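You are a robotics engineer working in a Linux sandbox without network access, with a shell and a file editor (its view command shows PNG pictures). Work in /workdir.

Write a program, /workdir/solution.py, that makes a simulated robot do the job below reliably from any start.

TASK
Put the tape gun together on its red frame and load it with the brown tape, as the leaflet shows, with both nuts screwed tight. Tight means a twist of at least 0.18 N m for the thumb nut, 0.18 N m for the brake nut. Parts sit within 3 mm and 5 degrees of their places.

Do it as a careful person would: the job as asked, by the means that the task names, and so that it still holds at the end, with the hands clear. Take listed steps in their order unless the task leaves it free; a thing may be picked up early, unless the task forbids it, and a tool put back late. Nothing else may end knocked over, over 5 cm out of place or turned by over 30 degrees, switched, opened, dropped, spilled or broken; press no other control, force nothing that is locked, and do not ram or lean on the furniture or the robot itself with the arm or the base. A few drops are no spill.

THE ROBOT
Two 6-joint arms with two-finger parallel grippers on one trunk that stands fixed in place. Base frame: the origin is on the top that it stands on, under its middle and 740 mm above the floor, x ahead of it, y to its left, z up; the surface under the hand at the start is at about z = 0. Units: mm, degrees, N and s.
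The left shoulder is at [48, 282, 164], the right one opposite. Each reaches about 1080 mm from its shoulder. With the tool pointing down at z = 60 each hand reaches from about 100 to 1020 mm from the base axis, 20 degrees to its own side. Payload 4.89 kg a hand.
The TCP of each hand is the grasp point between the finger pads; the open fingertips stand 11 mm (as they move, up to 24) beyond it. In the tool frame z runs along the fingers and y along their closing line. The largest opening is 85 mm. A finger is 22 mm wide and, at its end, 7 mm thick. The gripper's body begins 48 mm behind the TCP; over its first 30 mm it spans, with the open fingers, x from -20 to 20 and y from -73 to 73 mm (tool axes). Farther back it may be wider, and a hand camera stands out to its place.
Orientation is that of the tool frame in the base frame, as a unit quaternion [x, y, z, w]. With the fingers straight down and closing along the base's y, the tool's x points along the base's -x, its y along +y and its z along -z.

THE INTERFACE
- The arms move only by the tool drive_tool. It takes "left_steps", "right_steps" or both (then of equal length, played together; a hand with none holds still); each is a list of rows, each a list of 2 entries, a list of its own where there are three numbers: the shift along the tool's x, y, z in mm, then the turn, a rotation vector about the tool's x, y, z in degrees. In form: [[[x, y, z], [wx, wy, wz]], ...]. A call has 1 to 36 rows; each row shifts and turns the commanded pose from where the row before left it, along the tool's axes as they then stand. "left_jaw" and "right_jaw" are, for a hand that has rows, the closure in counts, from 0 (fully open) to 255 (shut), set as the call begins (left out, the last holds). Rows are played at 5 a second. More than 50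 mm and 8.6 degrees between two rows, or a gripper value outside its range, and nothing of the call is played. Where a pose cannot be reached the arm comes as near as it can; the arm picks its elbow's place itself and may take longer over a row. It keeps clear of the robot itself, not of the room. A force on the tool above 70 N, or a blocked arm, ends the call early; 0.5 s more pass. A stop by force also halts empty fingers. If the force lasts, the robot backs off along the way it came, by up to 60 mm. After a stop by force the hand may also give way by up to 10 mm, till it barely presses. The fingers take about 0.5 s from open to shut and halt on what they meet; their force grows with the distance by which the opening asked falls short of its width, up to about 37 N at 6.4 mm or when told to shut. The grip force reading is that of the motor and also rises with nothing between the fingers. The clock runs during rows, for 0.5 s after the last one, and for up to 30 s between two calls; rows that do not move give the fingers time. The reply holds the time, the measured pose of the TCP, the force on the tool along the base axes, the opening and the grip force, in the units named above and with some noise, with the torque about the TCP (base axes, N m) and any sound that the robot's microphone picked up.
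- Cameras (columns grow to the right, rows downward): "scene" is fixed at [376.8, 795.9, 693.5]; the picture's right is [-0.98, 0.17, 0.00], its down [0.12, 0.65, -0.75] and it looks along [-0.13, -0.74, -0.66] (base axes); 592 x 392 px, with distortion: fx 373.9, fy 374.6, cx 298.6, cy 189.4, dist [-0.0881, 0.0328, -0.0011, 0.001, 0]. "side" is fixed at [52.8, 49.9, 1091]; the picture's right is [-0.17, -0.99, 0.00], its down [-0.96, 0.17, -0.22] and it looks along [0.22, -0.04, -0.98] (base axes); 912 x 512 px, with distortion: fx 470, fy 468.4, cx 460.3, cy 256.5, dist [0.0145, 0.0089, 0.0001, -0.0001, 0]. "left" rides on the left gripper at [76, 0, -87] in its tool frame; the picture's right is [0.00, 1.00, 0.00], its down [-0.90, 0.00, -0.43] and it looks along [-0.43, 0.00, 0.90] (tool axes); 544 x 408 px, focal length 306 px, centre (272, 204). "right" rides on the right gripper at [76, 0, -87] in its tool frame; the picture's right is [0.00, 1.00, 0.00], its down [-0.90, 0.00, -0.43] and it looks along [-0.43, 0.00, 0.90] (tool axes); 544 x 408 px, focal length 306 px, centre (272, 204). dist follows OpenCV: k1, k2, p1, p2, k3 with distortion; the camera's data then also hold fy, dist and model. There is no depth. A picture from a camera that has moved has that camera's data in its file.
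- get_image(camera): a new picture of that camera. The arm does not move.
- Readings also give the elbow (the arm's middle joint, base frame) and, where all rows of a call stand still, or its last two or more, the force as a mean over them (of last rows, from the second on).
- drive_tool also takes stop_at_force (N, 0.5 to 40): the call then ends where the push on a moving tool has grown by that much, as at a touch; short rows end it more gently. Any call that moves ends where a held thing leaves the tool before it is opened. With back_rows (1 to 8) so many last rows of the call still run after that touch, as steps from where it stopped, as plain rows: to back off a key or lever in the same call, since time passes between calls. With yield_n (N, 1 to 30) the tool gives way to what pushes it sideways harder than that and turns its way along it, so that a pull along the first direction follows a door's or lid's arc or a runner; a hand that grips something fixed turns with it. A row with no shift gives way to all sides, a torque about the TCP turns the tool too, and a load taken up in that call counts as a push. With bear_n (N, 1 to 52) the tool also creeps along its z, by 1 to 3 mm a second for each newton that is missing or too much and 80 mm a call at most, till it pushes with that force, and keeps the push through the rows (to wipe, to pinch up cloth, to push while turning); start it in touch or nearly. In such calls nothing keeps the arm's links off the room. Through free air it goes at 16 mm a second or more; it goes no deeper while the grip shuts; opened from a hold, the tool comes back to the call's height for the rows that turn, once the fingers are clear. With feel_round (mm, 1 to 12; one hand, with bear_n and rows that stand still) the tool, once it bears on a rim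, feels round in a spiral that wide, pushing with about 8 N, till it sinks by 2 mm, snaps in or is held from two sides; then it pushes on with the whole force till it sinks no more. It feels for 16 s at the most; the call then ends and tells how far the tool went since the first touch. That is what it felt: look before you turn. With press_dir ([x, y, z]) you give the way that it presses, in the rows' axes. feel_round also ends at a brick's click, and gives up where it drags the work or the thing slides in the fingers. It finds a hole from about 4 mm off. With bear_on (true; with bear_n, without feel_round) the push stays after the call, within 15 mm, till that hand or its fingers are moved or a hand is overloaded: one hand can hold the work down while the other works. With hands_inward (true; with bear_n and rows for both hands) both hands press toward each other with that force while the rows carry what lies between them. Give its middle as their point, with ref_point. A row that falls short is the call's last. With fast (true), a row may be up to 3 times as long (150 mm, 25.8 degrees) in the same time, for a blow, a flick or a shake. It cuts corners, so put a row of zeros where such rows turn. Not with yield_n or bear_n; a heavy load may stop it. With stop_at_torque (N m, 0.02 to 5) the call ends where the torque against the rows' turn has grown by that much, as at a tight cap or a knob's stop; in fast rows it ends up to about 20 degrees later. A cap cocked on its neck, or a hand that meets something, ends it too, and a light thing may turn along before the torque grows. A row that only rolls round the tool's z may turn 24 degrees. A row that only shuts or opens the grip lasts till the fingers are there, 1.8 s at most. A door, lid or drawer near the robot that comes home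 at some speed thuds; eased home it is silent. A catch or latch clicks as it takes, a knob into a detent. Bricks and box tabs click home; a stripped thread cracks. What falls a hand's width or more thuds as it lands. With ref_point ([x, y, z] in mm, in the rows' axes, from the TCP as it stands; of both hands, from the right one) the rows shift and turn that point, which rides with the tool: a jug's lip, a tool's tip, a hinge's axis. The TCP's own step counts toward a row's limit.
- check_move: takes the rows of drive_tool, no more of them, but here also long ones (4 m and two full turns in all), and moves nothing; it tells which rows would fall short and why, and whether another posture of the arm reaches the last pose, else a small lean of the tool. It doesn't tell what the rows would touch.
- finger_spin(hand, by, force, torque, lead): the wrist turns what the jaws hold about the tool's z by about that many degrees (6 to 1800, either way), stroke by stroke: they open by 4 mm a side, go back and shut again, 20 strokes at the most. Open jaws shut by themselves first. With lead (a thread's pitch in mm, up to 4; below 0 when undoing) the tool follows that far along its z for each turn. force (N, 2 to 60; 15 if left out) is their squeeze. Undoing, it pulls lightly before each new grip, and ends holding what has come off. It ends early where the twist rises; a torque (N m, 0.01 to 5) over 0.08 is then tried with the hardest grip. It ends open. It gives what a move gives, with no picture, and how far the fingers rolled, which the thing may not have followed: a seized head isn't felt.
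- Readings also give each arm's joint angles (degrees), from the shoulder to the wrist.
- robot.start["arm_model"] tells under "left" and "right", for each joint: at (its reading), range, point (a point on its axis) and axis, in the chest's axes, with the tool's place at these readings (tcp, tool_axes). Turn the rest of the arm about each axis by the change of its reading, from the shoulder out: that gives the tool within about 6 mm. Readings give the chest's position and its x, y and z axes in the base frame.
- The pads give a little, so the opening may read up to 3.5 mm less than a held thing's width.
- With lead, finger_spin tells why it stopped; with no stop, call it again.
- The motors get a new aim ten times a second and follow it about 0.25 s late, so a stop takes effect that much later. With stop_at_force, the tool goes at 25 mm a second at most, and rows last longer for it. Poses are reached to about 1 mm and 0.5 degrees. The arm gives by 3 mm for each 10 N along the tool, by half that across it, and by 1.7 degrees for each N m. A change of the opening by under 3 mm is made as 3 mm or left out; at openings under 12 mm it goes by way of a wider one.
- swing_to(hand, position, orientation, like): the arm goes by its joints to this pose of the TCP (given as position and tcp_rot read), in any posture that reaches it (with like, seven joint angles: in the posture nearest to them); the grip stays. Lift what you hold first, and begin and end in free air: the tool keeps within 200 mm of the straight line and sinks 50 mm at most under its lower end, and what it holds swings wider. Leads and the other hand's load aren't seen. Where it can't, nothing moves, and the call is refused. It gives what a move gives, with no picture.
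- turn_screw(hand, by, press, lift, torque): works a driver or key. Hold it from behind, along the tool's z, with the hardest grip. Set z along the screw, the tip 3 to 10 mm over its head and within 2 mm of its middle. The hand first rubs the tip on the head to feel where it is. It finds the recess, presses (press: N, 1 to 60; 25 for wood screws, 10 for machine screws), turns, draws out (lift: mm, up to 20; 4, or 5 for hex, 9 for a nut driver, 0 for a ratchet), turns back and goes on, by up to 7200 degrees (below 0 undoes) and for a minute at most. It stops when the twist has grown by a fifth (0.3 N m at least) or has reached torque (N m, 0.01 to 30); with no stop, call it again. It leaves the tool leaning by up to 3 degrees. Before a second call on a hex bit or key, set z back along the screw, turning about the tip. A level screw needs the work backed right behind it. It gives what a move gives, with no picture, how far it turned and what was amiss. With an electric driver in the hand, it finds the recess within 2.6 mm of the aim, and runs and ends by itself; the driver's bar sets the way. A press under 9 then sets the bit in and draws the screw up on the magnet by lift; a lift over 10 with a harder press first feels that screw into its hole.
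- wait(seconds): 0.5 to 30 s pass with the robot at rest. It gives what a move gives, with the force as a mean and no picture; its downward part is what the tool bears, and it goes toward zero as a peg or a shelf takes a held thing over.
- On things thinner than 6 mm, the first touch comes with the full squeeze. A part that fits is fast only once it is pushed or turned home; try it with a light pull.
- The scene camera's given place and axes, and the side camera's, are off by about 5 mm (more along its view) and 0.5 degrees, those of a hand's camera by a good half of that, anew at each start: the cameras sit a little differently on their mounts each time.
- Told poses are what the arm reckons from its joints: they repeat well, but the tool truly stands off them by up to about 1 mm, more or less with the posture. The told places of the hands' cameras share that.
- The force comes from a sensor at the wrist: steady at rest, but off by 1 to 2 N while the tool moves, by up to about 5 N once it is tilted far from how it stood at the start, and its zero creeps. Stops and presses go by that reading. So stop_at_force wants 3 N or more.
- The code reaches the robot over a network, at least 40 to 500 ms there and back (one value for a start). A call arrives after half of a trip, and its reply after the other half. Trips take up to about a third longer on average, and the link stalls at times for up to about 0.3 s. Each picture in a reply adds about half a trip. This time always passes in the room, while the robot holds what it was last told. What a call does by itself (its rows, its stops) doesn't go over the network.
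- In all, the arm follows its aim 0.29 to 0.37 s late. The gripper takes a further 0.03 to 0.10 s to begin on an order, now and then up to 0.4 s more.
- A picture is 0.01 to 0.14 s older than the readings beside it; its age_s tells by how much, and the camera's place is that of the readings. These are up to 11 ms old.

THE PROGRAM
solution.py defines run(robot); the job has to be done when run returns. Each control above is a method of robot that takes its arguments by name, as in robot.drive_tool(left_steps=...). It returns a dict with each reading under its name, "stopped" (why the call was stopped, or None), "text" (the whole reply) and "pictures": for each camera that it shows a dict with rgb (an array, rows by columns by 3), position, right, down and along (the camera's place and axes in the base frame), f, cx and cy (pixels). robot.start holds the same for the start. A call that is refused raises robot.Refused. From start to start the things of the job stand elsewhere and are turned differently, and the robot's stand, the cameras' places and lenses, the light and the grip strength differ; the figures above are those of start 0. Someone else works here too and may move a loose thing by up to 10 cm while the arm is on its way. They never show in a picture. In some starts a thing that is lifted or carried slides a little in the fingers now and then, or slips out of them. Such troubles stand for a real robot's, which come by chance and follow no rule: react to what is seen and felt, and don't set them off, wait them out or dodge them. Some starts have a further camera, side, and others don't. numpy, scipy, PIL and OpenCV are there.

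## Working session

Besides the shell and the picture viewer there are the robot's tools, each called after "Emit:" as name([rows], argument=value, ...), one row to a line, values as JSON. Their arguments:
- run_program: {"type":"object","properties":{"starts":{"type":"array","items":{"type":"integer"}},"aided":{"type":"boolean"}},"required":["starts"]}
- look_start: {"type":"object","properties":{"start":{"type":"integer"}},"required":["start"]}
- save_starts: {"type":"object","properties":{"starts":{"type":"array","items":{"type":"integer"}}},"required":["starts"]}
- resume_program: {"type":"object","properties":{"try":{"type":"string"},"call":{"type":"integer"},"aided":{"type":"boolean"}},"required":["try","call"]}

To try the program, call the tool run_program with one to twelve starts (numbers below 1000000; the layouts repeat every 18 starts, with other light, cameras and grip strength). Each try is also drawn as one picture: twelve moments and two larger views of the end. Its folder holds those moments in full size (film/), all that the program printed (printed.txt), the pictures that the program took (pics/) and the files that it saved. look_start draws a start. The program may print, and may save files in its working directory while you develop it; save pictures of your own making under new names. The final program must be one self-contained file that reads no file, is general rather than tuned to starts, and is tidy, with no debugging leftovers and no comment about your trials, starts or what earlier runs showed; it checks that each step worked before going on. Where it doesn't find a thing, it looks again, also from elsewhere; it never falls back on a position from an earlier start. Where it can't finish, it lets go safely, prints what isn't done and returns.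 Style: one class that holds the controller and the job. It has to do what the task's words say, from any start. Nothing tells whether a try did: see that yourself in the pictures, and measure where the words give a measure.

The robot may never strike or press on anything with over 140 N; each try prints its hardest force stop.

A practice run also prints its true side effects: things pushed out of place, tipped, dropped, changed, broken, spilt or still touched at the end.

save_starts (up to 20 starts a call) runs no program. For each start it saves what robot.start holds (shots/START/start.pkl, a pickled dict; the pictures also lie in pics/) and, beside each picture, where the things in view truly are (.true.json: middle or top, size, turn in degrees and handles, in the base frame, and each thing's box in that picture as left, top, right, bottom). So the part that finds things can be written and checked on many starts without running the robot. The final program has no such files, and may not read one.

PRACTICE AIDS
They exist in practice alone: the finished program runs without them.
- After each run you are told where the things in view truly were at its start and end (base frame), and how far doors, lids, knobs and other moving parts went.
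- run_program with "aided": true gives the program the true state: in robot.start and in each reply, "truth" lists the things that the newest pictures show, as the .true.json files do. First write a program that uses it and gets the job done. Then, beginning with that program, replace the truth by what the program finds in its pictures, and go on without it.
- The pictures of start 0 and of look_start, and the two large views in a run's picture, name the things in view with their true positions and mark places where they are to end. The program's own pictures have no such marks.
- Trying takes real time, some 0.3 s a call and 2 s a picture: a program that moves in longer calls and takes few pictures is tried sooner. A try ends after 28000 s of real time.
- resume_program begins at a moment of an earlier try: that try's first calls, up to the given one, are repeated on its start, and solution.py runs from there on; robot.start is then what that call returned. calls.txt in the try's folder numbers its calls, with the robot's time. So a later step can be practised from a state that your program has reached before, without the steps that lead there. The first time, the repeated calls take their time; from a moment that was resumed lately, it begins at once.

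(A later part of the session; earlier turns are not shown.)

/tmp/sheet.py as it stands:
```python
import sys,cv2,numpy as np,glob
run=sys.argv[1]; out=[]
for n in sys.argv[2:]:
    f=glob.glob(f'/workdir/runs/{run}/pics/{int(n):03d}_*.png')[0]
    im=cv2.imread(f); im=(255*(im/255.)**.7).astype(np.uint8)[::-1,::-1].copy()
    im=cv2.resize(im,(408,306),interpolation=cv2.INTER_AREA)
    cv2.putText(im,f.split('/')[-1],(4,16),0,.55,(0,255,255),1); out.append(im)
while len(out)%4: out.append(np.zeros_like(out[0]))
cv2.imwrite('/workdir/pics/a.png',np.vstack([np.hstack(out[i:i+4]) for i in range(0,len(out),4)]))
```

View /workdir/pics/a.png

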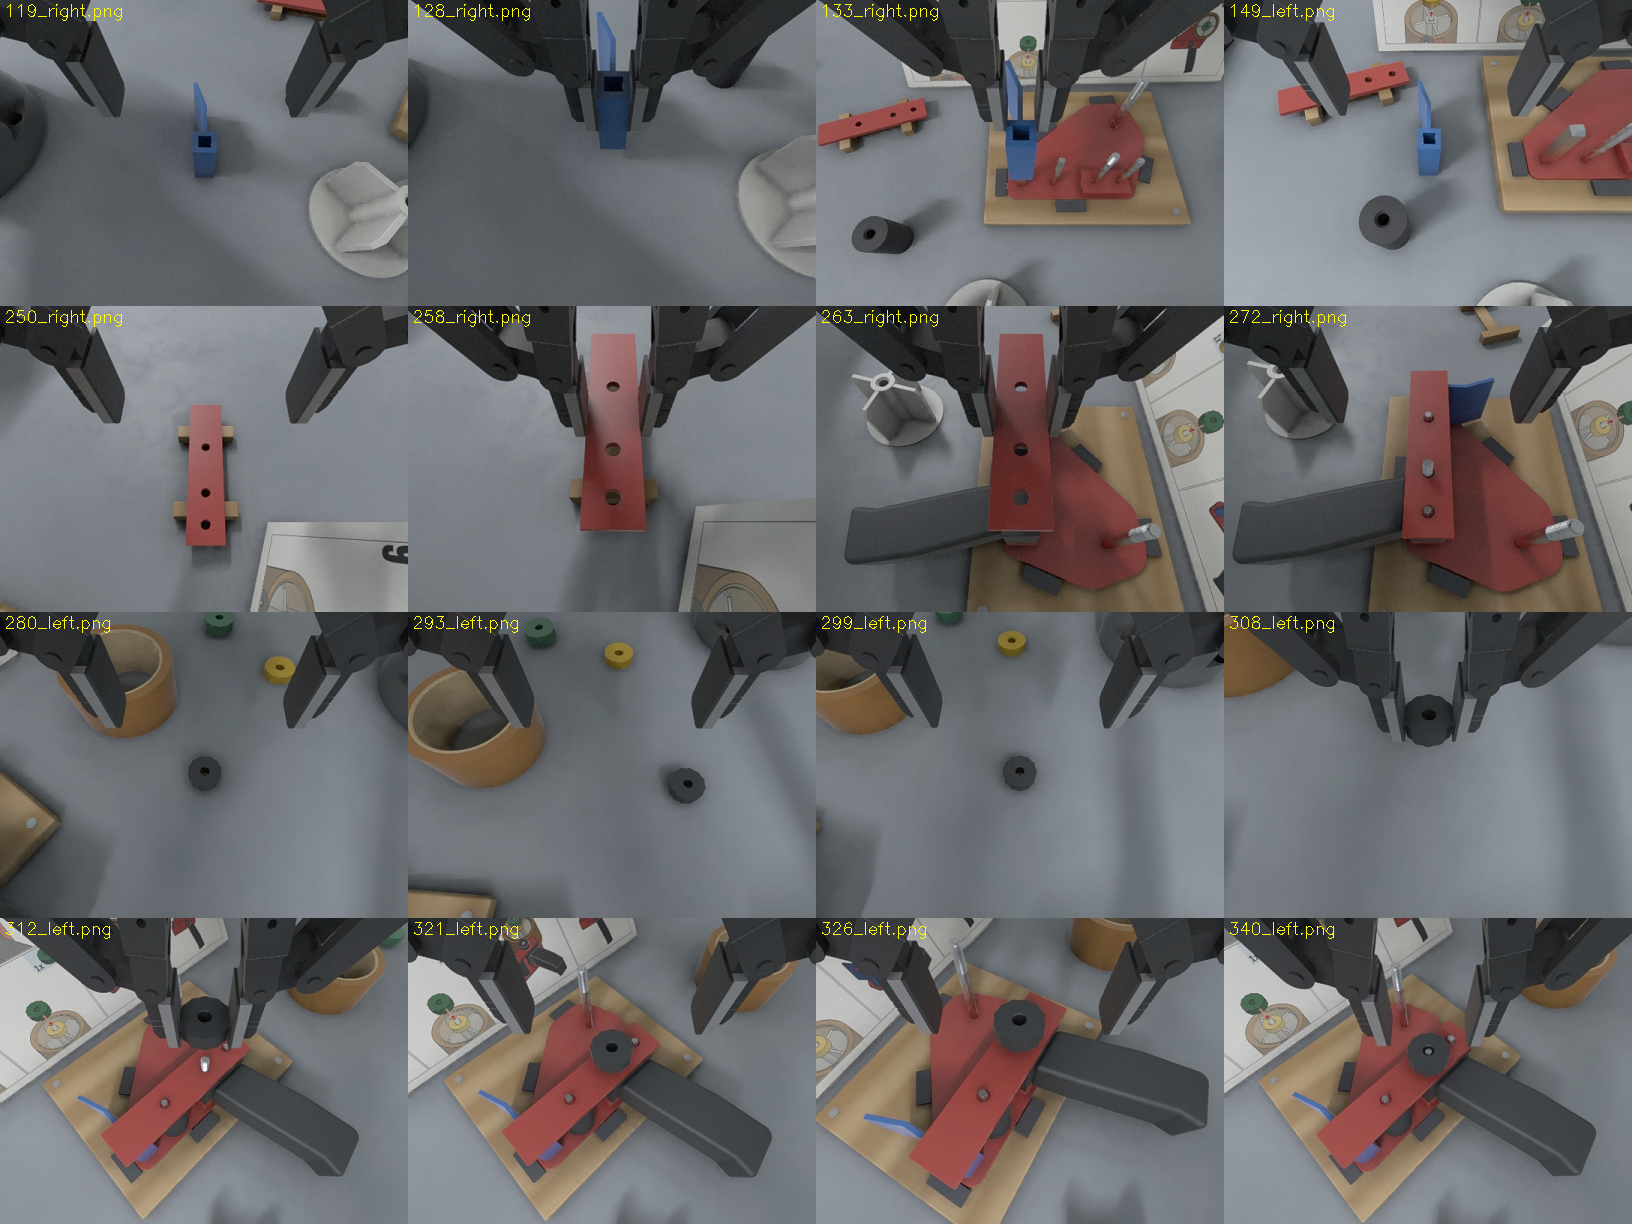

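Emit:
run_program(starts=[1089,1090,1091,1092,1093,1094])

```text
start 1089: the program ran to its end; ended at 1248 s after 466 calls; force stops 0; side effects: none; picture: runs/035_start1089/film.png
truly, at the start (base frame, mm): wiper flap middle [258.0, 84.0, 26.0], turned 98.0 degrees; pressure roller middle [333.0, 317.0, 26.0], turned 97.0 degrees; pistol grip middle [107.0, 182.0, 22.0], turned -173.0 degrees; cheek bar middle [349.0, 142.0, 14.0], turned -96.0 degrees; tape hub middle [207.0, -233.0, 26.0], turned -110.0 degrees; parcel tape middle [294.0, -409.0, 24.0], turned 146.0 degrees; brake disc middle [308.0, -212.0, 5.0], turned -108.0 degrees; thumb nut middle [259.0, 224.0, 8.0], turned 88.0 degrees; brake nut middle [377.0, -217.0, 8.0], turned -137.0 degrees; leaflet middle [531.0, 11.0, 133.0], turned -88.0 degrees; rib rest middle [349.0, 142.0, 6.0], turned -6.0 degrees; tape gun frame middle [331.0, -48.0, 52.0], turned -90.0 degrees
truly, at the end (base frame, mm): wiper flap middle [309.0, 15.0, 42.0], turned -90.0 degrees; pressure roller middle [288.0, -18.0, 42.0], turned 107.0 degrees; pistol grip middle [233.0, -78.0, 46.0], turned -90.0 degrees; cheek bar middle [288.0, -35.0, 70.0], turned -90.0 degrees; tape hub middle [357.0, -93.0, 42.0], turned -90.0 degrees; parcel tape middle [358.0, -93.0, 43.0], turned -176.0 degrees; brake disc middle [358.0, -93.0, 73.0], turned -94.0 degrees; thumb nut middle [287.0, -59.0, 80.0], turned 34.0 degrees; brake nut middle [358.0, -93.0, 86.0], turned 152.0 degrees
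Fitting the pistol grip: a part slipped out of the fingers.
Fitting the parcel tape: a part slipped out of the fingers.

start 1090: the program ran to its end; ended at 1133 s after 399 calls; force stops 0; side effects: none; picture: runs/035_start1090/film.png
truly, at the start (base frame, mm): wiper flap middle [269.0, 28.0, 26.0], turned 47.0 degrees; pressure roller middle [286.0, 116.0, 26.0], turned 1.0 degrees; pistol grip middle [269.0, 259.0, 22.0], turned 7.0 degrees; cheek bar middle [453.0, 154.0, 14.0], turned -79.0 degrees; tape hub middle [584.0, -280.0, 26.0], turned 87.0 degrees; parcel tape middle [351.0, -420.0, 24.0], turned -53.0 degrees; brake disc middle [308.0, -176.0, 5.0], turned 148.0 degrees; thumb nut middle [244.0, -66.0, 8.0], turned -34.0 degrees; brake nut middle [227.0, -417.0, 8.0], turned -3.0 degrees; leaflet middle [632.0, 2.0, 133.0], turned -90.0 degrees; rib rest middle [453.0, 154.0, 6.0], turned 11.0 degrees; tape gun frame middle [431.0, -48.0, 52.0], turned -90.0 degrees
truly, at the end (base frame, mm): wiper flap middle [408.0, 15.0, 42.0], turned -89.0 degrees; pressure roller middle [387.0, -20.0, 42.0], turned -48.0 degrees; pistol grip middle [334.0, -80.0, 46.0], turned -89.0 degrees; cheek bar middle [388.0, -36.0, 70.0], turned -89.0 degrees; tape hub middle [459.0, -93.0, 42.0], turned 90.0 degrees; parcel tape middle [459.0, -93.0, 43.0], turned -61.0 degrees; brake disc middle [459.0, -94.0, 73.0], turned 144.0 degrees; thumb nut middle [388.0, -59.0, 80.0], turned -91.0 degrees; brake nut middle [458.0, -93.0, 86.0], turned 11.0 degrees

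start 1091: the program ran to its end; ended at 1160 s after 434 calls; force stops 0; side effects: none; picture: runs/035_start1091/film.png
truly, at the start (base frame, mm): wiper flap middle [276.0, 212.0, 26.0], turned 127.0 degrees; pistol grip middle [328.0, 341.0, 22.0], turned -69.0 degrees; cheek bar middle [367.0, 141.0, 14.0], turned -62.0 degrees; tape hub middle [135.0, -52.0, 26.0], turned -163.0 degrees; parcel tape middle [437.0, -380.0, 24.0], turned 119.0 degrees; brake disc middle [208.0, -286.0, 5.0], turned 131.0 degrees; thumb nut middle [273.0, -167.0, 8.0], turned 120.0 degrees; brake nut middle [337.0, -241.0, 8.0], turned -98.0 degrees; leaflet middle [582.0, 2.0, 133.0], turned -90.0 degrees; rib rest middle [367.0, 141.0, 6.0], turned 28.0 degrees; tape gun frame middle [381.0, -48.0, 52.0], turned -90.0 degrees
truly, at the end (base frame, mm): wiper flap middle [358.0, 16.0, 42.0], turned -90.0 degrees; pressure roller middle [337.0, -18.0, 42.0], turned 155.0 degrees; pistol grip middle [284.0, -78.0, 46.0], turned -89.0 degrees; cheek bar middle [338.0, -34.0, 70.0], turned -89.0 degrees; tape hub middle [408.0, -91.0, 42.0], turned 91.0 degrees; parcel tape middle [408.0, -92.0, 43.0], turned 166.0 degrees; brake disc middle [408.0, -91.0, 73.0], turned 161.0 degrees; thumb nut middle [338.0, -58.0, 80.0], turned 91.0 degrees; brake nut middle [408.0, -92.0, 86.0], turned -110.0 degrees
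Fitting the pistol grip: the fingers did not close on the pistol grip as they should.
Fitting the pistol grip: the pistol grip is not where it was.

start 1092: the program ran to its end; ended at 999 s after 407 calls; force stops 0; side effects: none; picture: runs/035_start1092/film.png
truly, at the start (base frame, mm): wiper flap middle [348.0, 240.0, 26.0], turned -148.0 degrees; pressure roller middle [279.0, 134.0, 26.0], turned -72.0 degrees; pistol grip middle [474.0, 415.0, 22.0], turned -13.0 degrees; cheek bar middle [467.0, 257.0, 14.0], turned -99.0 degrees; tape hub middle [208.0, -149.0, 26.0], turned 58.0 degrees; parcel tape middle [514.0, -288.0, 24.0], turned -78.0 degrees; brake disc middle [508.0, -145.0, 5.0], turned 68.0 degrees; thumb nut middle [263.0, -49.0, 8.0], turned 79.0 degrees; brake nut middle [212.0, -359.0, 8.0], turned -95.0 degrees; leaflet middle [640.0, 113.0, 133.0], turned -89.0 degrees; rib rest middle [467.0, 257.0, 6.0], turned -9.0 degrees; tape gun frame middle [431.0, 2.0, 52.0], turned -90.0 degrees
truly, at the end (base frame, mm): wiper flap middle [409.0, 66.0, 42.0], turned -90.0 degrees; pressure roller middle [388.0, 32.0, 42.0], turned -53.0 degrees; pistol grip middle [334.0, -28.0, 46.0], turned -90.0 degrees; cheek bar middle [389.0, 16.0, 70.0], turned -90.0 degrees; tape hub middle [458.0, -43.0, 42.0], turned 90.0 degrees; parcel tape middle [457.0, -43.0, 43.0], turned -80.0 degrees; brake disc middle [457.0, -42.0, 73.0], turned 118.0 degrees; thumb nut middle [388.0, -8.0, 80.0], turned 76.0 degrees; brake nut middle [458.0, -43.0, 86.0], turned -42.0 degrees

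start 1093: the program ran to its end; ended at 1189 s after 432 calls; force stops 0; side effects: none; picture: runs/035_start1093/film.png
truly, at the start (base frame, mm): wiper flap middle [125.0, 110.0, 26.0], turned -47.0 degrees; pressure roller middle [330.0, 221.0, 26.0], turned -24.0 degrees; pistol grip middle [234.0, 351.0, 22.0], turned -139.0 degrees; cheek bar middle [287.0, 126.0, 14.0], turned -117.0 degrees; tape hub middle [226.0, -76.0, 26.0], turned -99.0 degrees; parcel tape middle [205.0, -229.0, 24.0], turned -15.0 degrees; brake disc middle [303.0, -255.0, 5.0], turned 98.0 degrees; thumb nut middle [217.0, 7.0, 8.0], turned 159.0 degrees; brake nut middle [529.0, -283.0, 8.0], turned -105.0 degrees; leaflet middle [583.0, 81.0, 133.0], turned -91.0 degrees; tape gun frame middle [381.0, -48.0, 52.0], turned -90.0 degrees; rib rest middle [287.0, 126.0, 6.0], turned -27.0 degrees
truly, at the end (base frame, mm): wiper flap middle [359.0, 16.0, 42.0], turned -91.0 degrees; pressure roller middle [337.0, -18.0, 42.0], turned -8.0 degrees; pistol grip middle [283.0, -78.0, 46.0], turned -90.0 degrees; cheek bar middle [338.0, -34.0, 70.0], turned -90.0 degrees; tape hub middle [407.0, -93.0, 42.0], turned -90.0 degrees; parcel tape middle [408.0, -94.0, 43.0], turned -16.0 degrees; brake disc middle [407.0, -93.0, 73.0], turned 114.0 degrees; thumb nut middle [337.0, -58.0, 80.0], turned 86.0 degrees; brake nut middle [407.0, -93.0, 86.0], turned -179.0 degrees
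Fitting the thumb nut: the fingers did not close on the thumb nut as they should.

start 1094: the program ran to its end; ended at 1205 s after 454 calls; force stops 0; side effects: none; picture: runs/035_start1094/film.png
truly, at the start (base frame, mm): wiper flap middle [128.0, 30.0, 26.0], turned 83.0 degrees; pressure roller middle [250.0, 87.0, 26.0], turned 100.0 degrees; pistol grip middle [304.0, 384.0, 22.0], turned 80.0 degrees; cheek bar middle [428.0, 210.0, 14.0], turned -70.0 degrees; tape hub middle [283.0, -232.0, 26.0], turned 1.0 degrees; parcel tape middle [398.0, -407.0, 24.0], turned -41.0 degrees; brake disc middle [203.0, -372.0, 5.0], turned 18.0 degrees; thumb nut middle [189.0, -42.0, 8.0], turned 115.0 degrees; brake nut middle [584.0, -242.0, 8.0], turned 56.0 degrees; leaflet middle [634.0, 41.0, 133.0], turned -87.0 degrees; tape gun frame middle [431.0, 2.0, 52.0], turned -90.0 degrees; rib rest middle [428.0, 210.0, 6.0], turned 20.0 degrees
truly, at the end (base frame, mm): wiper flap middle [409.0, 66.0, 42.0], turned -90.0 degrees; pressure roller middle [387.0, 32.0, 42.0], turned 68.0 degrees; pistol grip middle [334.0, -27.0, 46.0], turned -90.0 degrees; cheek bar middle [388.0, 15.0, 70.0], turned -90.0 degrees; tape hub middle [457.0, -43.0, 42.0], turned -1.0 degrees; parcel tape middle [457.0, -43.0, 43.0], turned -88.0 degrees; brake disc middle [457.0, -42.0, 73.0], turned 91.0 degrees; thumb nut middle [388.0, -8.0, 80.0], turned 73.0 degrees; brake nut middle [457.0, -43.0, 86.0], turned 77.0 degrees
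Fitting the pressure roller: a part slipped out of the fingers.
```

```bash
cd /workdir; cmp solution.py dev/final_v1.py && echo same; cmp solution.py runs/035_start1089/solution.py && echo same_as_run; ls runs | tail -8; for r in runs/03[2-5]_*; do [ -s $r/printed.txt ] && { echo "== $r"; cat $r/printed.txt; }; done; ls runs/035_start1091/pics | grep png | tr '\n' ' '; echo; ls runs/035_start1093/pics | grep png | tr '\n' ' '
```

```text
same
same_as_run
034_start87
034_start88
035_start1089
035_start1090
035_start1091
035_start1092
035_start1093
035_start1094
== runs/032_start72
Fitting the wiper flap: the wiper flap has slid too far in the fingers.
Fitting the thumb nut: the fingers did not close on the thumb nut as they should.
== runs/032_start76
Fitting the wiper flap: the wiper flap has slid too far in the fingers.
== runs/034_start84
Fitting the pistol grip: a part slipped out of the fingers.
== runs/034_start86
Fitting the wiper flap: a part slipped out of the fingers.
Fitting the wiper flap: the wiper flap has slid too far in the fingers.
Fitting the wiper flap: the wiper flap is not where it was.
Fitting the wiper flap: the wiper flap is not where it was.
Fitting the brake disc: the hand cannot go down to the brake disc.
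== runs/035_start1089
Fitting the pistol grip: a part slipped out of the fingers.
Fitting the parcel tape: a part slipped out of the fingers.
== runs/035_start1091
Fitting the pistol grip: the fingers did not close on the pistol grip as they should.
Fitting the pistol grip: the pistol grip is not where it was.
== runs/035_start1093
Fitting the thumb nut: the fingers did not close on the thumb nut as they should.
== runs/035_start1094
Fitting the pressure roller: a part slipped out of the fingers.
000_left.png 000_right.png 000_scene.png 000_side.png 009_left.png 014_left.png 019_left.png 024_left.png 028_right.png 033_right.png 038_right.png 045_right.png 053_right.png 058_right.png 063_right.png 068_right.png 073_right.png 083_left.png 088_left.png 095_left.png 102_left.png 107_left.png 115_right.png 124_right.png 130_right.png 144_right.png 152_right.png 161_right.png 167_right.png 179_right.png 183_right.png 199_left.png 204_left.png 208_left.png 216_right.png 220_right.png 224_right.png 229_right.png 238_right.png 244_right.png 255_right.png 263_left.png 271_left.png 276_left.png 286_left.png 294_right.png 302_right.png 306_right.png 316_right.png 320_right.png 334_right.png 343_right.png 351_right.png 357_right.png 367_right.png 375_left.png 383_left.png 387_left.png 398_left.png 404_left.png 412_left.png 417_left.png 428_left.png 432_left.png 440_left.png 444_left.png 454_left.png 458_left.png 471_left.png 480_left.png 485_left.png 
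000_left.png 000_right.png 000_scene.png 000_side.png 009_left.png 014_left.png 019_left.png 024_left.png 028_right.png 033_right.png 038_right.png 047_right.png 056_right.png 061_right.png 066_right.png 071_right.png 076_right.png 085_left.png 090_left.png 097_left.png 104_left.png 109_left.png 116_left.png 125_left.png 130_left.png 141_left.png 151_right.png 160_right.png 165_right.png 176_right.png 183_left.png 192_left.png 208_right.png 217_right.png 221_right.png 232_right.png 237_right.png 245_right.png 250_right.png 259_right.png 268_left.png 284_right.png 294_left.png 303_left.png 307_left.png 316_left.png 320_left.png 335_left.png 344_left.png 352_left.png 357_left.png 367_left.png 373_left.png 382_left.png 387_left.png 397_left.png 402_left.png 410_left.png 414_left.png 424_left.png 429_left.png 437_left.png 441_left.png 450_left.png 454_left.png 468_left.png 478_left.png 482_left.png 
```

```bash
cd /workdir; python3 /tmp/sheet.py 035_start1091 183 199 204 208 216 220 224 229; cp pics/a.png /tmp/a1.png; python3 /tmp/sheet.py 035_start1093 268 284 294 303; python3 - <<'E'
import cv2,numpy as np,glob
cv2.imwrite('/workdir/pics/missed.png',np.vstack([cv2.imread('/tmp/a1.png'),cv2.imread('/workdir/pics/a.png')]))
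out=[]
for r in sorted(glob.glob('/workdir/runs/03[45]_*')):
    im=cv2.imread(r+'/film.png')[400:600,960:1280]
    im=cv2.resize(im,None,fx=1.3,fy=1.3,interpolation=cv2.INTER_CUBIC)
    cv2.putText(im,r.split('_')[-1],(250,18),0,.55,(0,255,255),1); out.append(im)
cv2.imwrite('/workdir/pics/ends.png',np.vstack([np.hstack(out[i:i+4]) for i in range(0,12,4)]))
E
```

```text
(no output)
```

View /workdir/pics/missed.png

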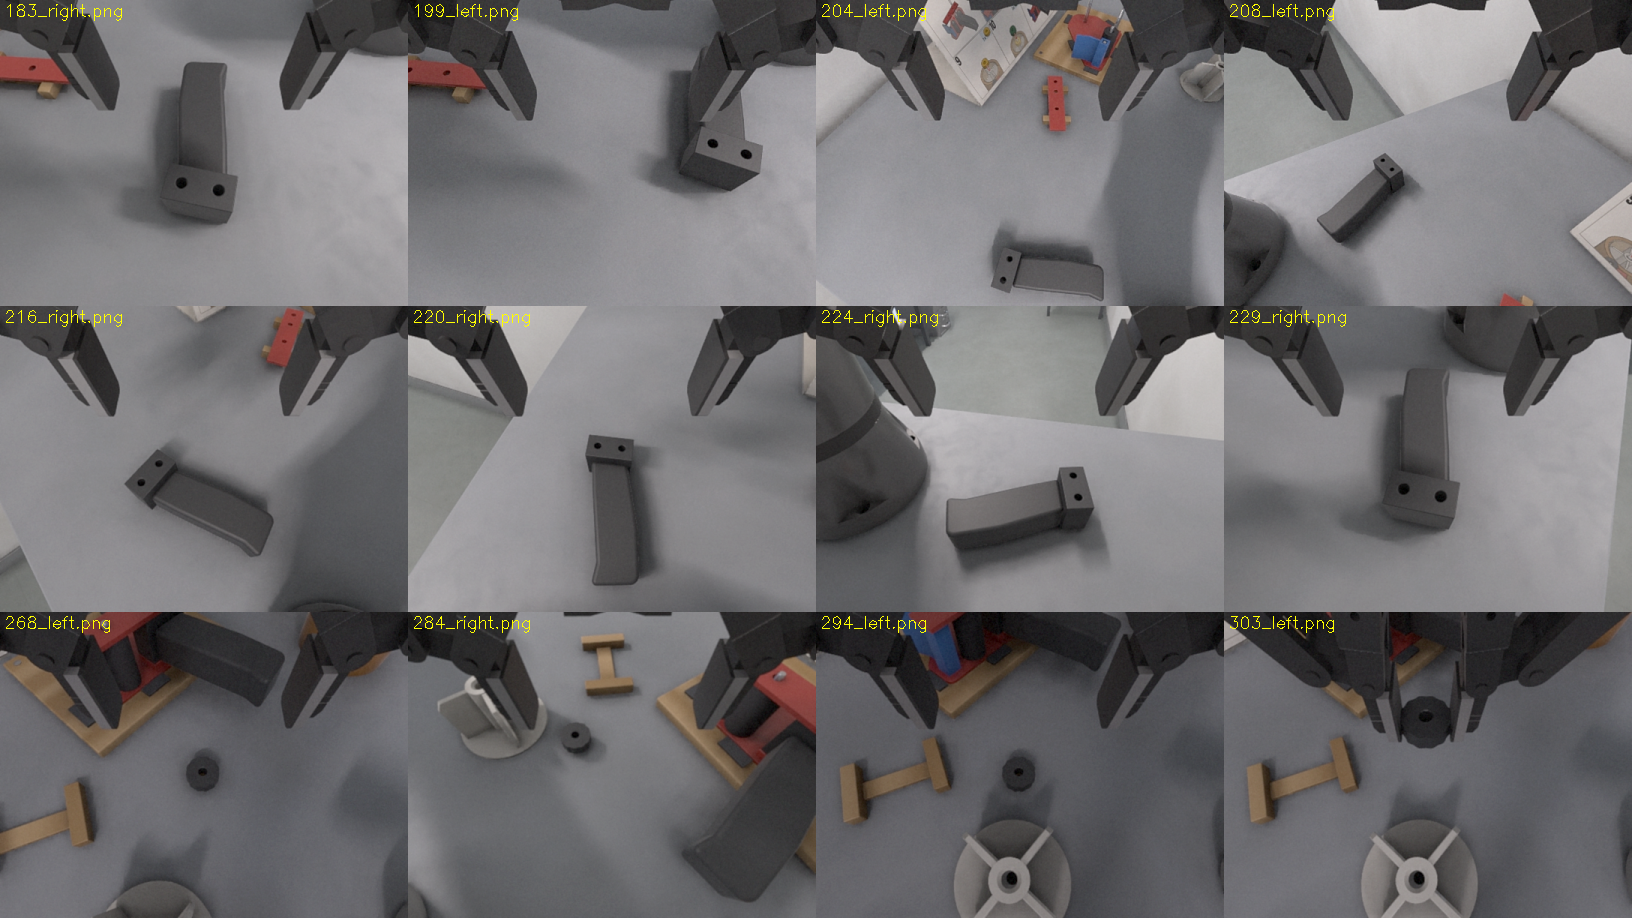

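View /workdir/pics/ends.png

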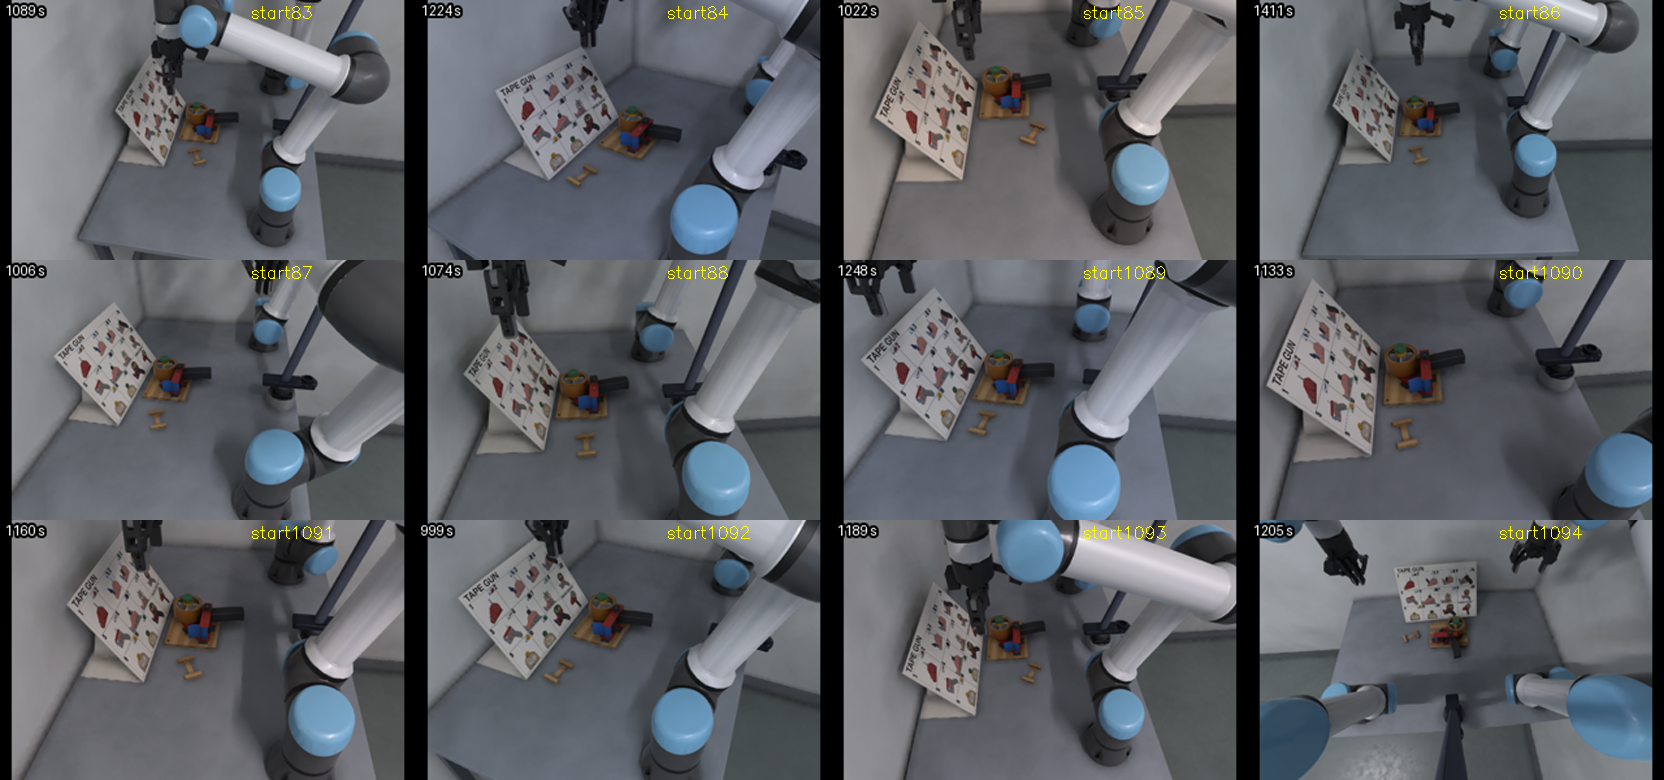

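Emit:
run_program(starts=[1095,1096,1097,1098,1099,1100])

```text
start 1095: the program ran to its end; ended at 1080 s after 408 calls; force stops 0; side effects: none; picture: runs/036_start1095/film.png
truly, at the start (base frame, mm): wiper flap middle [133.0, 22.0, 26.0], turned -23.0 degrees; pressure roller middle [277.0, 260.0, 26.0], turned -149.0 degrees; pistol grip middle [478.0, 392.0, 22.0], turned 74.0 degrees; cheek bar middle [421.0, 159.0, 14.0], turned -67.0 degrees; tape hub middle [299.0, -297.0, 26.0], turned 129.0 degrees; parcel tape middle [498.0, -349.0, 24.0], turned -35.0 degrees; brake disc middle [412.0, -458.0, 5.0], turned -48.0 degrees; thumb nut middle [129.0, 153.0, 8.0], turned -103.0 degrees; brake nut middle [438.0, -216.0, 8.0], turned 126.0 degrees; leaflet middle [637.0, -6.0, 133.0], turned -91.0 degrees; rib rest middle [421.0, 159.0, 6.0], turned 23.0 degrees; tape gun frame middle [431.0, -48.0, 52.0], turned -90.0 degrees
truly, at the end (base frame, mm): wiper flap middle [408.0, 16.0, 42.0], turned -89.0 degrees; pressure roller middle [387.0, -19.0, 42.0], turned -128.0 degrees; pistol grip middle [334.0, -79.0, 46.0], turned -89.0 degrees; cheek bar middle [388.0, -35.0, 70.0], turned -89.0 degrees; tape hub middle [459.0, -92.0, 42.0], turned -178.0 degrees; parcel tape middle [458.0, -92.0, 43.0], turned 10.0 degrees; brake disc middle [459.0, -92.0, 73.0], turned 12.0 degrees; thumb nut middle [388.0, -58.0, 80.0], turned 144.0 degrees; brake nut middle [459.0, -92.0, 86.0], turned 42.0 degrees

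start 1096: the program ran to its end; ended at 1085 s after 394 calls; force stops 0; side effects: none; picture: runs/036_start1096/film.png
truly, at the start (base frame, mm): wiper flap middle [376.0, 32.0, 26.0], turned -84.0 degrees; pressure roller middle [376.0, 248.0, 26.0], turned 118.0 degrees; pistol grip middle [150.0, 265.0, 22.0], turned -145.0 degrees; cheek bar middle [311.0, 125.0, 14.0], turned -85.0 degrees; tape hub middle [110.0, -250.0, 26.0], turned -98.0 degrees; parcel tape middle [393.0, -381.0, 24.0], turned 143.0 degrees; brake disc middle [197.0, -67.0, 5.0], turned -99.0 degrees; thumb nut middle [160.0, 27.0, 8.0], turned -173.0 degrees; brake nut middle [116.0, -117.0, 8.0], turned -158.0 degrees; leaflet middle [525.0, -71.0, 133.0], turned -90.0 degrees; tape gun frame middle [331.0, -98.0, 52.0], turned -90.0 degrees; rib rest middle [311.0, 125.0, 6.0], turned 5.0 degrees
truly, at the end (base frame, mm): wiper flap middle [309.0, -34.0, 42.0], turned -90.0 degrees; pressure roller middle [287.0, -69.0, 42.0], turned 44.0 degrees; pistol grip middle [234.0, -129.0, 46.0], turned -90.0 degrees; cheek bar middle [288.0, -85.0, 70.0], turned -90.0 degrees; tape hub middle [357.0, -143.0, 42.0], turned 0.0 degrees; parcel tape middle [357.0, -144.0, 43.0], turned -172.0 degrees; brake disc middle [357.0, -143.0, 73.0], turned -87.0 degrees; thumb nut middle [287.0, -109.0, 80.0], turned -142.0 degrees; brake nut middle [358.0, -143.0, 86.0], turned 112.0 degrees; leaflet middle [525.0, -71.0, 133.0], turned -90.0 degrees

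start 1097: the program ran to its end; ended at 1164 s after 409 calls; force stops 0; side effects: none; picture: runs/036_start1097/film.png
truly, at the start (base frame, mm): wiper flap middle [289.0, 71.0, 26.0], turned -16.0 degrees; pressure roller middle [218.0, -51.0, 26.0], turned 134.0 degrees; pistol grip middle [204.0, 230.0, 22.0], turned -7.0 degrees; cheek bar middle [429.0, 156.0, 14.0], turned -90.0 degrees; tape hub middle [448.0, -533.0, 26.0], turned -163.0 degrees; parcel tape middle [503.0, -326.0, 24.0], turned -33.0 degrees; brake disc middle [288.0, -131.0, 5.0], turned -2.0 degrees; thumb nut middle [494.0, 145.0, 8.0], turned -25.0 degrees; brake nut middle [236.0, -298.0, 8.0], turned 63.0 degrees; leaflet middle [638.0, -29.0, 133.0], turned -91.0 degrees; tape gun frame middle [431.0, -98.0, 52.0], turned -90.0 degrees; rib rest middle [429.0, 156.0, 6.0], turned 0.0 degrees
truly, at the end (base frame, mm): wiper flap middle [408.0, -34.0, 42.0], turned -90.0 degrees; pressure roller middle [387.0, -69.0, 42.0], turned 117.0 degrees; pistol grip middle [334.0, -128.0, 46.0], turned -90.0 degrees; cheek bar middle [388.0, -85.0, 70.0], turned -89.0 degrees; tape hub middle [458.0, -142.0, 42.0], turned -89.0 degrees; parcel tape middle [457.0, -142.0, 43.0], turned 12.0 degrees; brake disc middle [457.0, -143.0, 73.0], turned 1.0 degrees; thumb nut middle [388.0, -108.0, 80.0], turned -155.0 degrees; brake nut middle [458.0, -143.0, 86.0], turned -2.0 degrees

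start 1098: the program ran to its end; ended at 1019 s after 390 calls; force stops 0; side effects: none; picture: runs/036_start1098/film.png
truly, at the start (base frame, mm): wiper flap middle [187.0, 236.0, 26.0], turned -56.0 degrees; pressure roller middle [285.0, 187.0, 26.0], turned 101.0 degrees; pistol grip middle [438.0, 417.0, 22.0], turned -104.0 degrees; cheek bar middle [416.0, 241.0, 14.0], turned -71.0 degrees; tape hub middle [207.0, 96.0, 26.0], turned -15.0 degrees; parcel tape middle [340.0, -230.0, 24.0], turned 1.0 degrees; brake disc middle [228.0, -349.0, 5.0], turned -93.0 degrees; thumb nut middle [225.0, -199.0, 8.0], turned -59.0 degrees; brake nut middle [323.0, -376.0, 8.0], turned 48.0 degrees; leaflet middle [578.0, 8.0, 133.0], turned -89.0 degrees; tape gun frame middle [381.0, 2.0, 52.0], turned -90.0 degrees; rib rest middle [416.0, 241.0, 6.0], turned 19.0 degrees
truly, at the end (base frame, mm): wiper flap middle [360.0, 66.0, 42.0], turned -90.0 degrees; pressure roller middle [338.0, 32.0, 42.0], turned 123.0 degrees; pistol grip middle [284.0, -27.0, 46.0], turned -90.0 degrees; cheek bar middle [338.0, 15.0, 70.0], turned -90.0 degrees; tape hub middle [407.0, -43.0, 42.0], turned 0.0 degrees; parcel tape middle [406.0, -43.0, 43.0], turned 0.0 degrees; brake disc middle [407.0, -44.0, 73.0], turned -78.0 degrees; thumb nut middle [338.0, -8.0, 80.0], turned -85.0 degrees; brake nut middle [407.0, -43.0, 86.0], turned 22.0 degrees; rib rest middle [416.0, 241.0, 6.0], turned 19.0 degrees

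start 1099: the program ran to its end; ended at 1359 s after 545 calls; force stops 0; side effects: none; picture: runs/036_start1099/film.png
truly, at the start (base frame, mm): wiper flap middle [115.0, -16.0, 26.0], turned -61.0 degrees; pressure roller middle [280.0, 169.0, 26.0], turned 158.0 degrees; pistol grip middle [371.0, 304.0, 22.0], turned -145.0 degrees; cheek bar middle [360.0, 126.0, 14.0], turned -98.0 degrees; tape hub middle [199.0, -130.0, 26.0], turned 108.0 degrees; parcel tape middle [495.0, -507.0, 24.0], turned 41.0 degrees; brake disc middle [68.0, -177.0, 5.0], turned 121.0 degrees; thumb nut middle [299.0, 80.0, 8.0], turned 174.0 degrees; brake nut middle [368.0, -322.0, 8.0], turned 45.0 degrees; leaflet middle [630.0, -58.0, 133.0], turned -88.0 degrees; tape gun frame middle [431.0, -98.0, 52.0], turned -90.0 degrees; rib rest middle [360.0, 126.0, 6.0], turned -8.0 degrees
truly, at the end (base frame, mm): wiper flap middle [409.0, -34.0, 42.0], turned -90.0 degrees; pressure roller middle [387.0, -69.0, 42.0], turned 114.0 degrees; pistol grip middle [333.0, -128.0, 46.0], turned -90.0 degrees; cheek bar middle [388.0, -85.0, 70.0], turned -90.0 degrees; tape hub middle [457.0, -144.0, 42.0], turned 90.0 degrees; parcel tape middle [457.0, -143.0, 43.0], turned 38.0 degrees; brake disc middle [457.0, -144.0, 73.0], turned 150.0 degrees; thumb nut middle [387.0, -108.0, 80.0], turned 69.0 degrees; brake nut middle [457.0, -143.0, 86.0], turned 32.0 degrees
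Fitting the wiper flap: a part slipped out of the fingers.
Fitting the cheek bar: a part slipped out of the fingers.

start 1100: the program ran to its end; ended at 2765 s after 975 calls; force stops 0; side effects: none; picture: runs/036_start1100/film.png
truly, at the start (base frame, mm): wiper flap middle [380.0, 291.0, 26.0], turned 178.0 degrees; pressure roller middle [319.0, 448.0, 26.0], turned -126.0 degrees; pistol grip middle [241.0, 338.0, 22.0], turned -171.0 degrees; cheek bar middle [437.0, 250.0, 14.0], turned -86.0 degrees; tape hub middle [175.0, -301.0, 26.0], turned 58.0 degrees; parcel tape middle [355.0, -161.0, 24.0], turned 131.0 degrees; brake disc middle [281.0, 40.0, 5.0], turned -99.0 degrees; thumb nut middle [257.0, 219.0, 8.0], turned 67.0 degrees; brake nut middle [204.0, 44.0, 8.0], turned 173.0 degrees; leaflet middle [629.0, 82.0, 133.0], turned -87.0 degrees; tape gun frame middle [431.0, 52.0, 52.0], turned -90.0 degrees; rib rest middle [437.0, 250.0, 6.0], turned 4.0 degrees
truly, at the end (base frame, mm): wiper flap middle [409.0, 115.0, 42.0], turned -92.0 degrees; pressure roller middle [387.0, 82.0, 42.0], turned 121.0 degrees; pistol grip middle [333.0, 22.0, 46.0], turned -90.0 degrees; cheek bar middle [388.0, 66.0, 70.0], turned -90.0 degrees; tape hub middle [458.0, 7.0, 42.0], turned -180.0 degrees; parcel tape middle [457.0, 7.0, 43.0], turned 130.0 degrees; brake disc middle [458.0, 7.0, 73.0], turned -80.0 degrees; thumb nut middle [387.0, 42.0, 80.0], turned -22.0 degrees; brake nut middle [457.0, 7.0, 86.0], turned -38.0 degrees; rib rest middle [438.0, 250.0, 6.0], turned 5.0 degrees
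Fitting the pressure roller: a part slipped out of the fingers.
Fitting the pistol grip: the pistol grip is not where it was.
Fitting the pistol grip: the pistol grip is not where it was.
Fitting the pistol grip: the pistol grip is not where it was.
Fitting the pistol grip: the pistol grip is not where it was.
Fitting the pistol grip: the pistol grip is not where it was.
Fitting the pistol grip: the pistol grip is not where it was.
Fitting the pistol grip: the pistol grip has slid too far in the fingers.
Fitting the pistol grip: the pistol grip is not where it was.
Fitting the brake nut: a part slipped out of the fingers.
```

```bash
cd /workdir; ls runs/036_start1100/pics | grep png | tr '\n' ' '; echo; cat dev/resume.py; cat dev/log.py; cat /tmp/w.py
```

```text
000_left.png 000_right.png 000_scene.png 000_side.png 009_left.png 014_left.png 020_left.png 025_left.png 029_right.png 035_right.png 040_right.png 048_right.png 056_right.png 061_right.png 066_right.png 071_right.png 082_left.png 087_left.png 092_left.png 097_left.png 1002_left.png 1006_left.png 1015_left.png 1019_left.png 102_left.png 1031_left.png 1040_left.png 1044_left.png 109_left.png 118_left.png 123_left.png 136_left.png 140_left.png 151_left.png 160_left.png 169_left.png 175_left.png 180_left.png 185_left.png 189_left.png 194_left.png 202_left.png 208_left.png 219_left.png 223_left.png 232_left.png 249_right.png 257_left.png 262_left.png 268_right.png 273_right.png 279_right.png 284_right.png 290_left.png 295_left.png 301_right.png 309_right.png 313_right.png 322_left.png 326_left.png 330_left.png 336_left.png 342_right.png 346_right.png 352_right.png 359_right.png 363_right.png 367_right.png 372_right.png 378_left.png 382_left.png 389_right.png 395_right.png 399_right.png 406_left.png 410_left.png 414_left.png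 421_left.png 425_right.png 430_right.png 434_right.png 440_right.png 444_right.png 449_right.png 453_right.png 459_left.png 463_left.png 470_right.png 476_right.png 483_right.png 490_left.png 494_left.png 498_left.png 504_left.png 509_right.png 513_right.png 518_right.png 525_right.png 529_right.png 533_right.png 538_right.png 546_left.png 550_left.png 557_right.png 564_right.png 570_right.png 576_left.png 580_left.png 584_left.png 590_left.png 595_right.png 599_right.png 603_right.png 609_right.png 613_right.png 617_right.png 622_right.png 629_left.png 633_left.png 639_right.png 645_right.png 652_right.png 656_right.png 664_right.png 669_right.png 688_left.png 694_left.png 698_left.png 703_left.png 707_left.png 712_left.png 717_left.png 725_left.png 729_left.png 739_left.png 744_left.png 752_left.png 757_left.png 767_left.png 771_left.png 779_left.png 783_left.png 793_left.png 797_left.png 809_left.png 820_left.png 828_left.png 833_left.png 846_left.png 850_left.png 858_left.png 862_left.png 872_left.png 876_left.png 885_left.png 889_left.png 899_left.png 904_left.png 912_left.png 920_left.png 925_left.png 930_left.png 934_left.png 939_left.png 944_left.png 952_left.png 969_right.png 977_right.png 994_left.png 
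"""resume.py RUN VIEW [body-file]: builds solution.py that starts from the state logged at that view."""
import sys,glob,pickle,base64,subprocess,re
import numpy as np
run,n=sys.argv[1],int(sys.argv[2]); folder=glob.glob(f'/workdir/runs/{run}*')[0]
sys.path.insert(0,'/workdir/dev'); from data import load
d=load(f'{folder}/v{n:03d}.pkl')
def plain(x):
    if isinstance(x,np.ndarray): return f'np.array({x.tolist()})'
    if isinstance(x,dict): return '{'+','.join(f'{k!r}:{plain(v)}' for k,v in x.items())+'}'
    if isinstance(x,(list,tuple)): return ('[%s]' if isinstance(x,list) else '(%s,)')%','.join(map(plain,x))
    return repr(x.item() if hasattr(x,'item') else x)
call=[l.split()[0] for l in open(folder+'/log.txt') if f'look v{n:03d}' in l][0]
body=open(sys.argv[3]).read() if len(sys.argv)>3 else ''
src=f'''
_S={plain({k:d.get(k,{}) for k in ('places','load','mount','edges','done','lost')})}
def _body(J):
    J.survey=lambda: None; inst=J.install; J.install=lambda n: None if n in J.done else inst(n); J.run()
{body}
def run(robot):
    global _J
    spy=_Spy(robot); spy.n={call}; spy.start=dict(robot.wait(seconds=0.5)); spy.start['arm_model']={{h:{{'point':[[60,420*s,0]]}} for h,s in SIDE.items()}}
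    _J=J=TapeGunJob(spy); J.base={plain(d['base']) if 'base' in d else 'J.base'}
    J.places,J.mount,J.edges,J.done,J.lost=(_S[k] for k in ('places','mount','edges','done','lost')); J.load={{h:Load(*(*l,8)[:4]) for h,l in _S['load'].items()}}
    J.lifted=set({list(d.get('lifted',['cheek bar']))})
    _body(J); print('done',len(J.done),'time',spy.t)
'''
open('/tmp/res_tail.py','w').write(src)
subprocess.run(['/workdir/dev/build.sh','dev/log.py','/tmp/res_tail.py'])
print('try',folder.split('/')[-1],'call',call)

# ---- development wrapper
import pickle as _pk, time as _tm
np.set_printoptions(precision=1,suppress=True,linewidth=200)
_OFF={'wiper flap':(1,-21.8),'pistol grip':(-20.5,54),'cheek bar':(23.5,0),'tape gun frame':(9,-43.3),'leaflet':(0,-96.5)}
_LOG=open('log.txt','w')
def _f(a):
    if isinstance(a,np.ndarray) and a.shape==(4,4): return '<%.1f %.1f %.1f y%.1f t%.1f>'%(*a[:3,3],yaw_of(a) if a[2,2]>-.3 else np.degrees(np.arctan2(-a[0,1],a[1,1])),min(tilt_of(a),180-tilt_of(a)) if a[2,2]<-.3 else tilt_of(a))
    if isinstance(a,dict): return 'view' if 'rgb' in a else '{'+' '.join(f'{k}:{_f(v)}' for k,v in a.items() if k!='stations')+'}'
    if isinstance(a,Plan): return f'Plan({a.cost:.0f} {a.hand} w{a.width} o{a.opening} at{_f(a.place@a.grasp)})'
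    if isinstance(a,(list,tuple)): return f'[{len(a)}]' if len(a)>6 or (isinstance(a,list) and len(a)>2) else '('+' '.join(_f(x) for x in a)+')'
    if isinstance(a,(float,np.floating)): return '%.2f'%a
    if isinstance(a,np.ndarray) and a.size>8: return f'arr{a.shape}'
    return str(a)
class _Spy:
    def __init__(s,r): s.r=r; s.start=r.start; s.Refused=r.Refused; s.n=0; s.truth=None; s.t=0
    def __getattr__(s,k):
        def call(**a):
            q=getattr(s.r,k)(**a); s.n+=1; s.t=q.get('time',s.t)
            if k=='get_image': s.truth=q.get('truth')
            extra=[l for l in q['text'].split('\n') if l.startswith(('heard','stopped','fingers rolled')) or 'short' in l]
            if extra:
                h='left' if 'left_steps' in a or a.get('hand')=='left' else 'right'
                _w(f"   ! {k} {h} {q.get(h+'_position')} F{q.get(h+'_force')} w{q.get(h+'_grip_width')} "+' / '.join(extra).replace("; the commanded pose now lies on the row's line, as far along as the tool got","").replace("the force on the tool changed by as much as was asked","touch")[:200])
            return q
        return call
def _w(t): _LOG.write(f'{_J.robot.n:4d} {_J.robot.t:5.0f} {t}\n'); _LOG.flush()
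_depth=[0]
def _wrap(name,pre=False):
    fn=getattr(TapeGunJob,name)
    def g(s,*a,**k):
        head='  '*_depth[0]+name+' '+' '.join(_f(x) for x in a)
        if pre: _w(head+' ...')
        _depth[0]+=1
        try: r=fn(s,*a,**k)
        except Exception as e: _w(head+f' RAISED {e}'); raise
        finally: _depth[0]-=1
        if not pre or r is not None: _w(head+' -> '+_f(r))
        return r
    setattr(TapeGunJob,name,g)
for _n in ('install','approach','pick_up','put_on_pin','put_down','screw_down','press','search','study','calibrate','inspect','study_frame','reseat_frame','square_flap','dislodge'): _wrap(_n,True)
for _n in ('choose','lower','find','fathom','detour','move_frame','best_fit','sight','obstacle'): _wrap(_n)
_look=TapeGunJob.look; _cnt=[0]
def _l(s,h):
    v=_look(s,h); _cnt[0]+=1; v['n']=_cnt[0]
    _pk.dump(dict(view={k:v[k] for k in v if k not in('image','edges','colours','free')},places=dict(s.places),load={h:tuple(l) for h,l in s.load.items()},mount=dict(s.mount),edges=s.edges,base=s.base,lost=dict(s.lost),done=list(s.done),lifted=set(s.lifted),truth=s.robot.truth,reply={k:x for k,x in s.reply.items() if k not in('pictures','text','truth')}),open(f'v{_cnt[0]:03d}.pkl','wb'))
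    _w('  '*_depth[0]+f'look v{_cnt[0]:03d} {h} {_f(v["tool"])} w{s.opening(h)}'); return v
TapeGunJob.look=_l
_cl=TapeGunJob.check_load
def _c(s,h,v,w):
    a=s.load[h][1]; e=''
    try: return _cl(s,h,v,w)
    except RuntimeError as x: e=str(x); raise
    finally:
        b=s.load[h][1]; c=SHAPES[s.load[h][0]]['centre']
        _w('  '*_depth[0]+f'  in hand {s.load[h][0]}: shift {carry(b,c)-carry(a,c)} turn {turn_of(b@inverse(a))} {e}')
TapeGunJob.check_load=_c
_jw=TapeGunJob.jaws
def _j(s,h,o):
    _jw(s,h,o)
    if o==0: _w(f'      shut w{s.opening(h)}')
TapeGunJob.jaws=_j
def run(robot):
    global _J
    _J=TapeGunJob(_Spy(robot)); t=_tm.process_time()
    try: _J.run()
    finally: _w('end'); print('done',len(_J.done),'time',_J.robot.t,'cpu',round(_tm.process_time()-t),'MB',__import__('resource').getrusage(0).ru_maxrss//1024)

_cal=TapeGunJob.calibrate
def _cc(s,h,v):
    _cal(s,h,v); m=inverse(CAMERA_MOUNT)@s.mount[h]; _w(f'mount {h} {m[:3,3]} {turn_of(m)*10} frame {_f(s.places["frame"])}')
TapeGunJob.calibrate=_cc
import sys; sys.path.insert(0,'/workdir/dev')
from lib import *
def restore(run,n):
    d=load(glob.glob(f'/workdir/runs/{run}*/v{int(n):03d}.pkl')[0]); j=TapeGunJob(Stub())
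    j.places,j.load,j.mount,j.edges,j.done,j.reply=d['places'],d['load'],d['mount'],d['edges'],d['done'],d['reply']
    j.load={h:Load(*(tuple(l)+(j.opening(h),8)[len(l)-2:])) for h,l in j.load.items()}; j.aim={h:j.tool(h) for h in SIDE}
    j.lifted=d.get('lifted',set()); j.base=d.get('base',j.base); v=d['view']; v['image']=cv2.GaussianBlur(v['rgb'].astype(np.float32),(0,0),0.6)/50; v['edges']=edge_maps(v['rgb']); j.truth={t['name']:t for t in d['truth'] or []}
    return j,j.read(v)
def items(j,v):
    L=[(n,v['tool']@h) for n,h,*_ in j.load.values()]+[(n,p) for n,p in j.places.items() if n not in('leaflet','board','rest')]
    return [(SHAPES[n],p,j.covers(v,n)) for n,p in L]
if __name__=='__main__':
    mode,cols=sys.argv[1],int(sys.argv[2]); out=[]
    for a in sys.argv[3:]:
        if ':' in a: run,a=a.split(':')
        j,v=restore(run,a)
        im=overlay(v,[]) if mode=='raw' else overlay(v,items(j,v)) if mode=='full' else overlay(v,items(j,v)[:1],400,45)
        cv2.putText(im,a,(4,16),0,.6,(255,255,0),1); out.append(im)
    tile(out,cols,'/workdir/pics/a.png')
```

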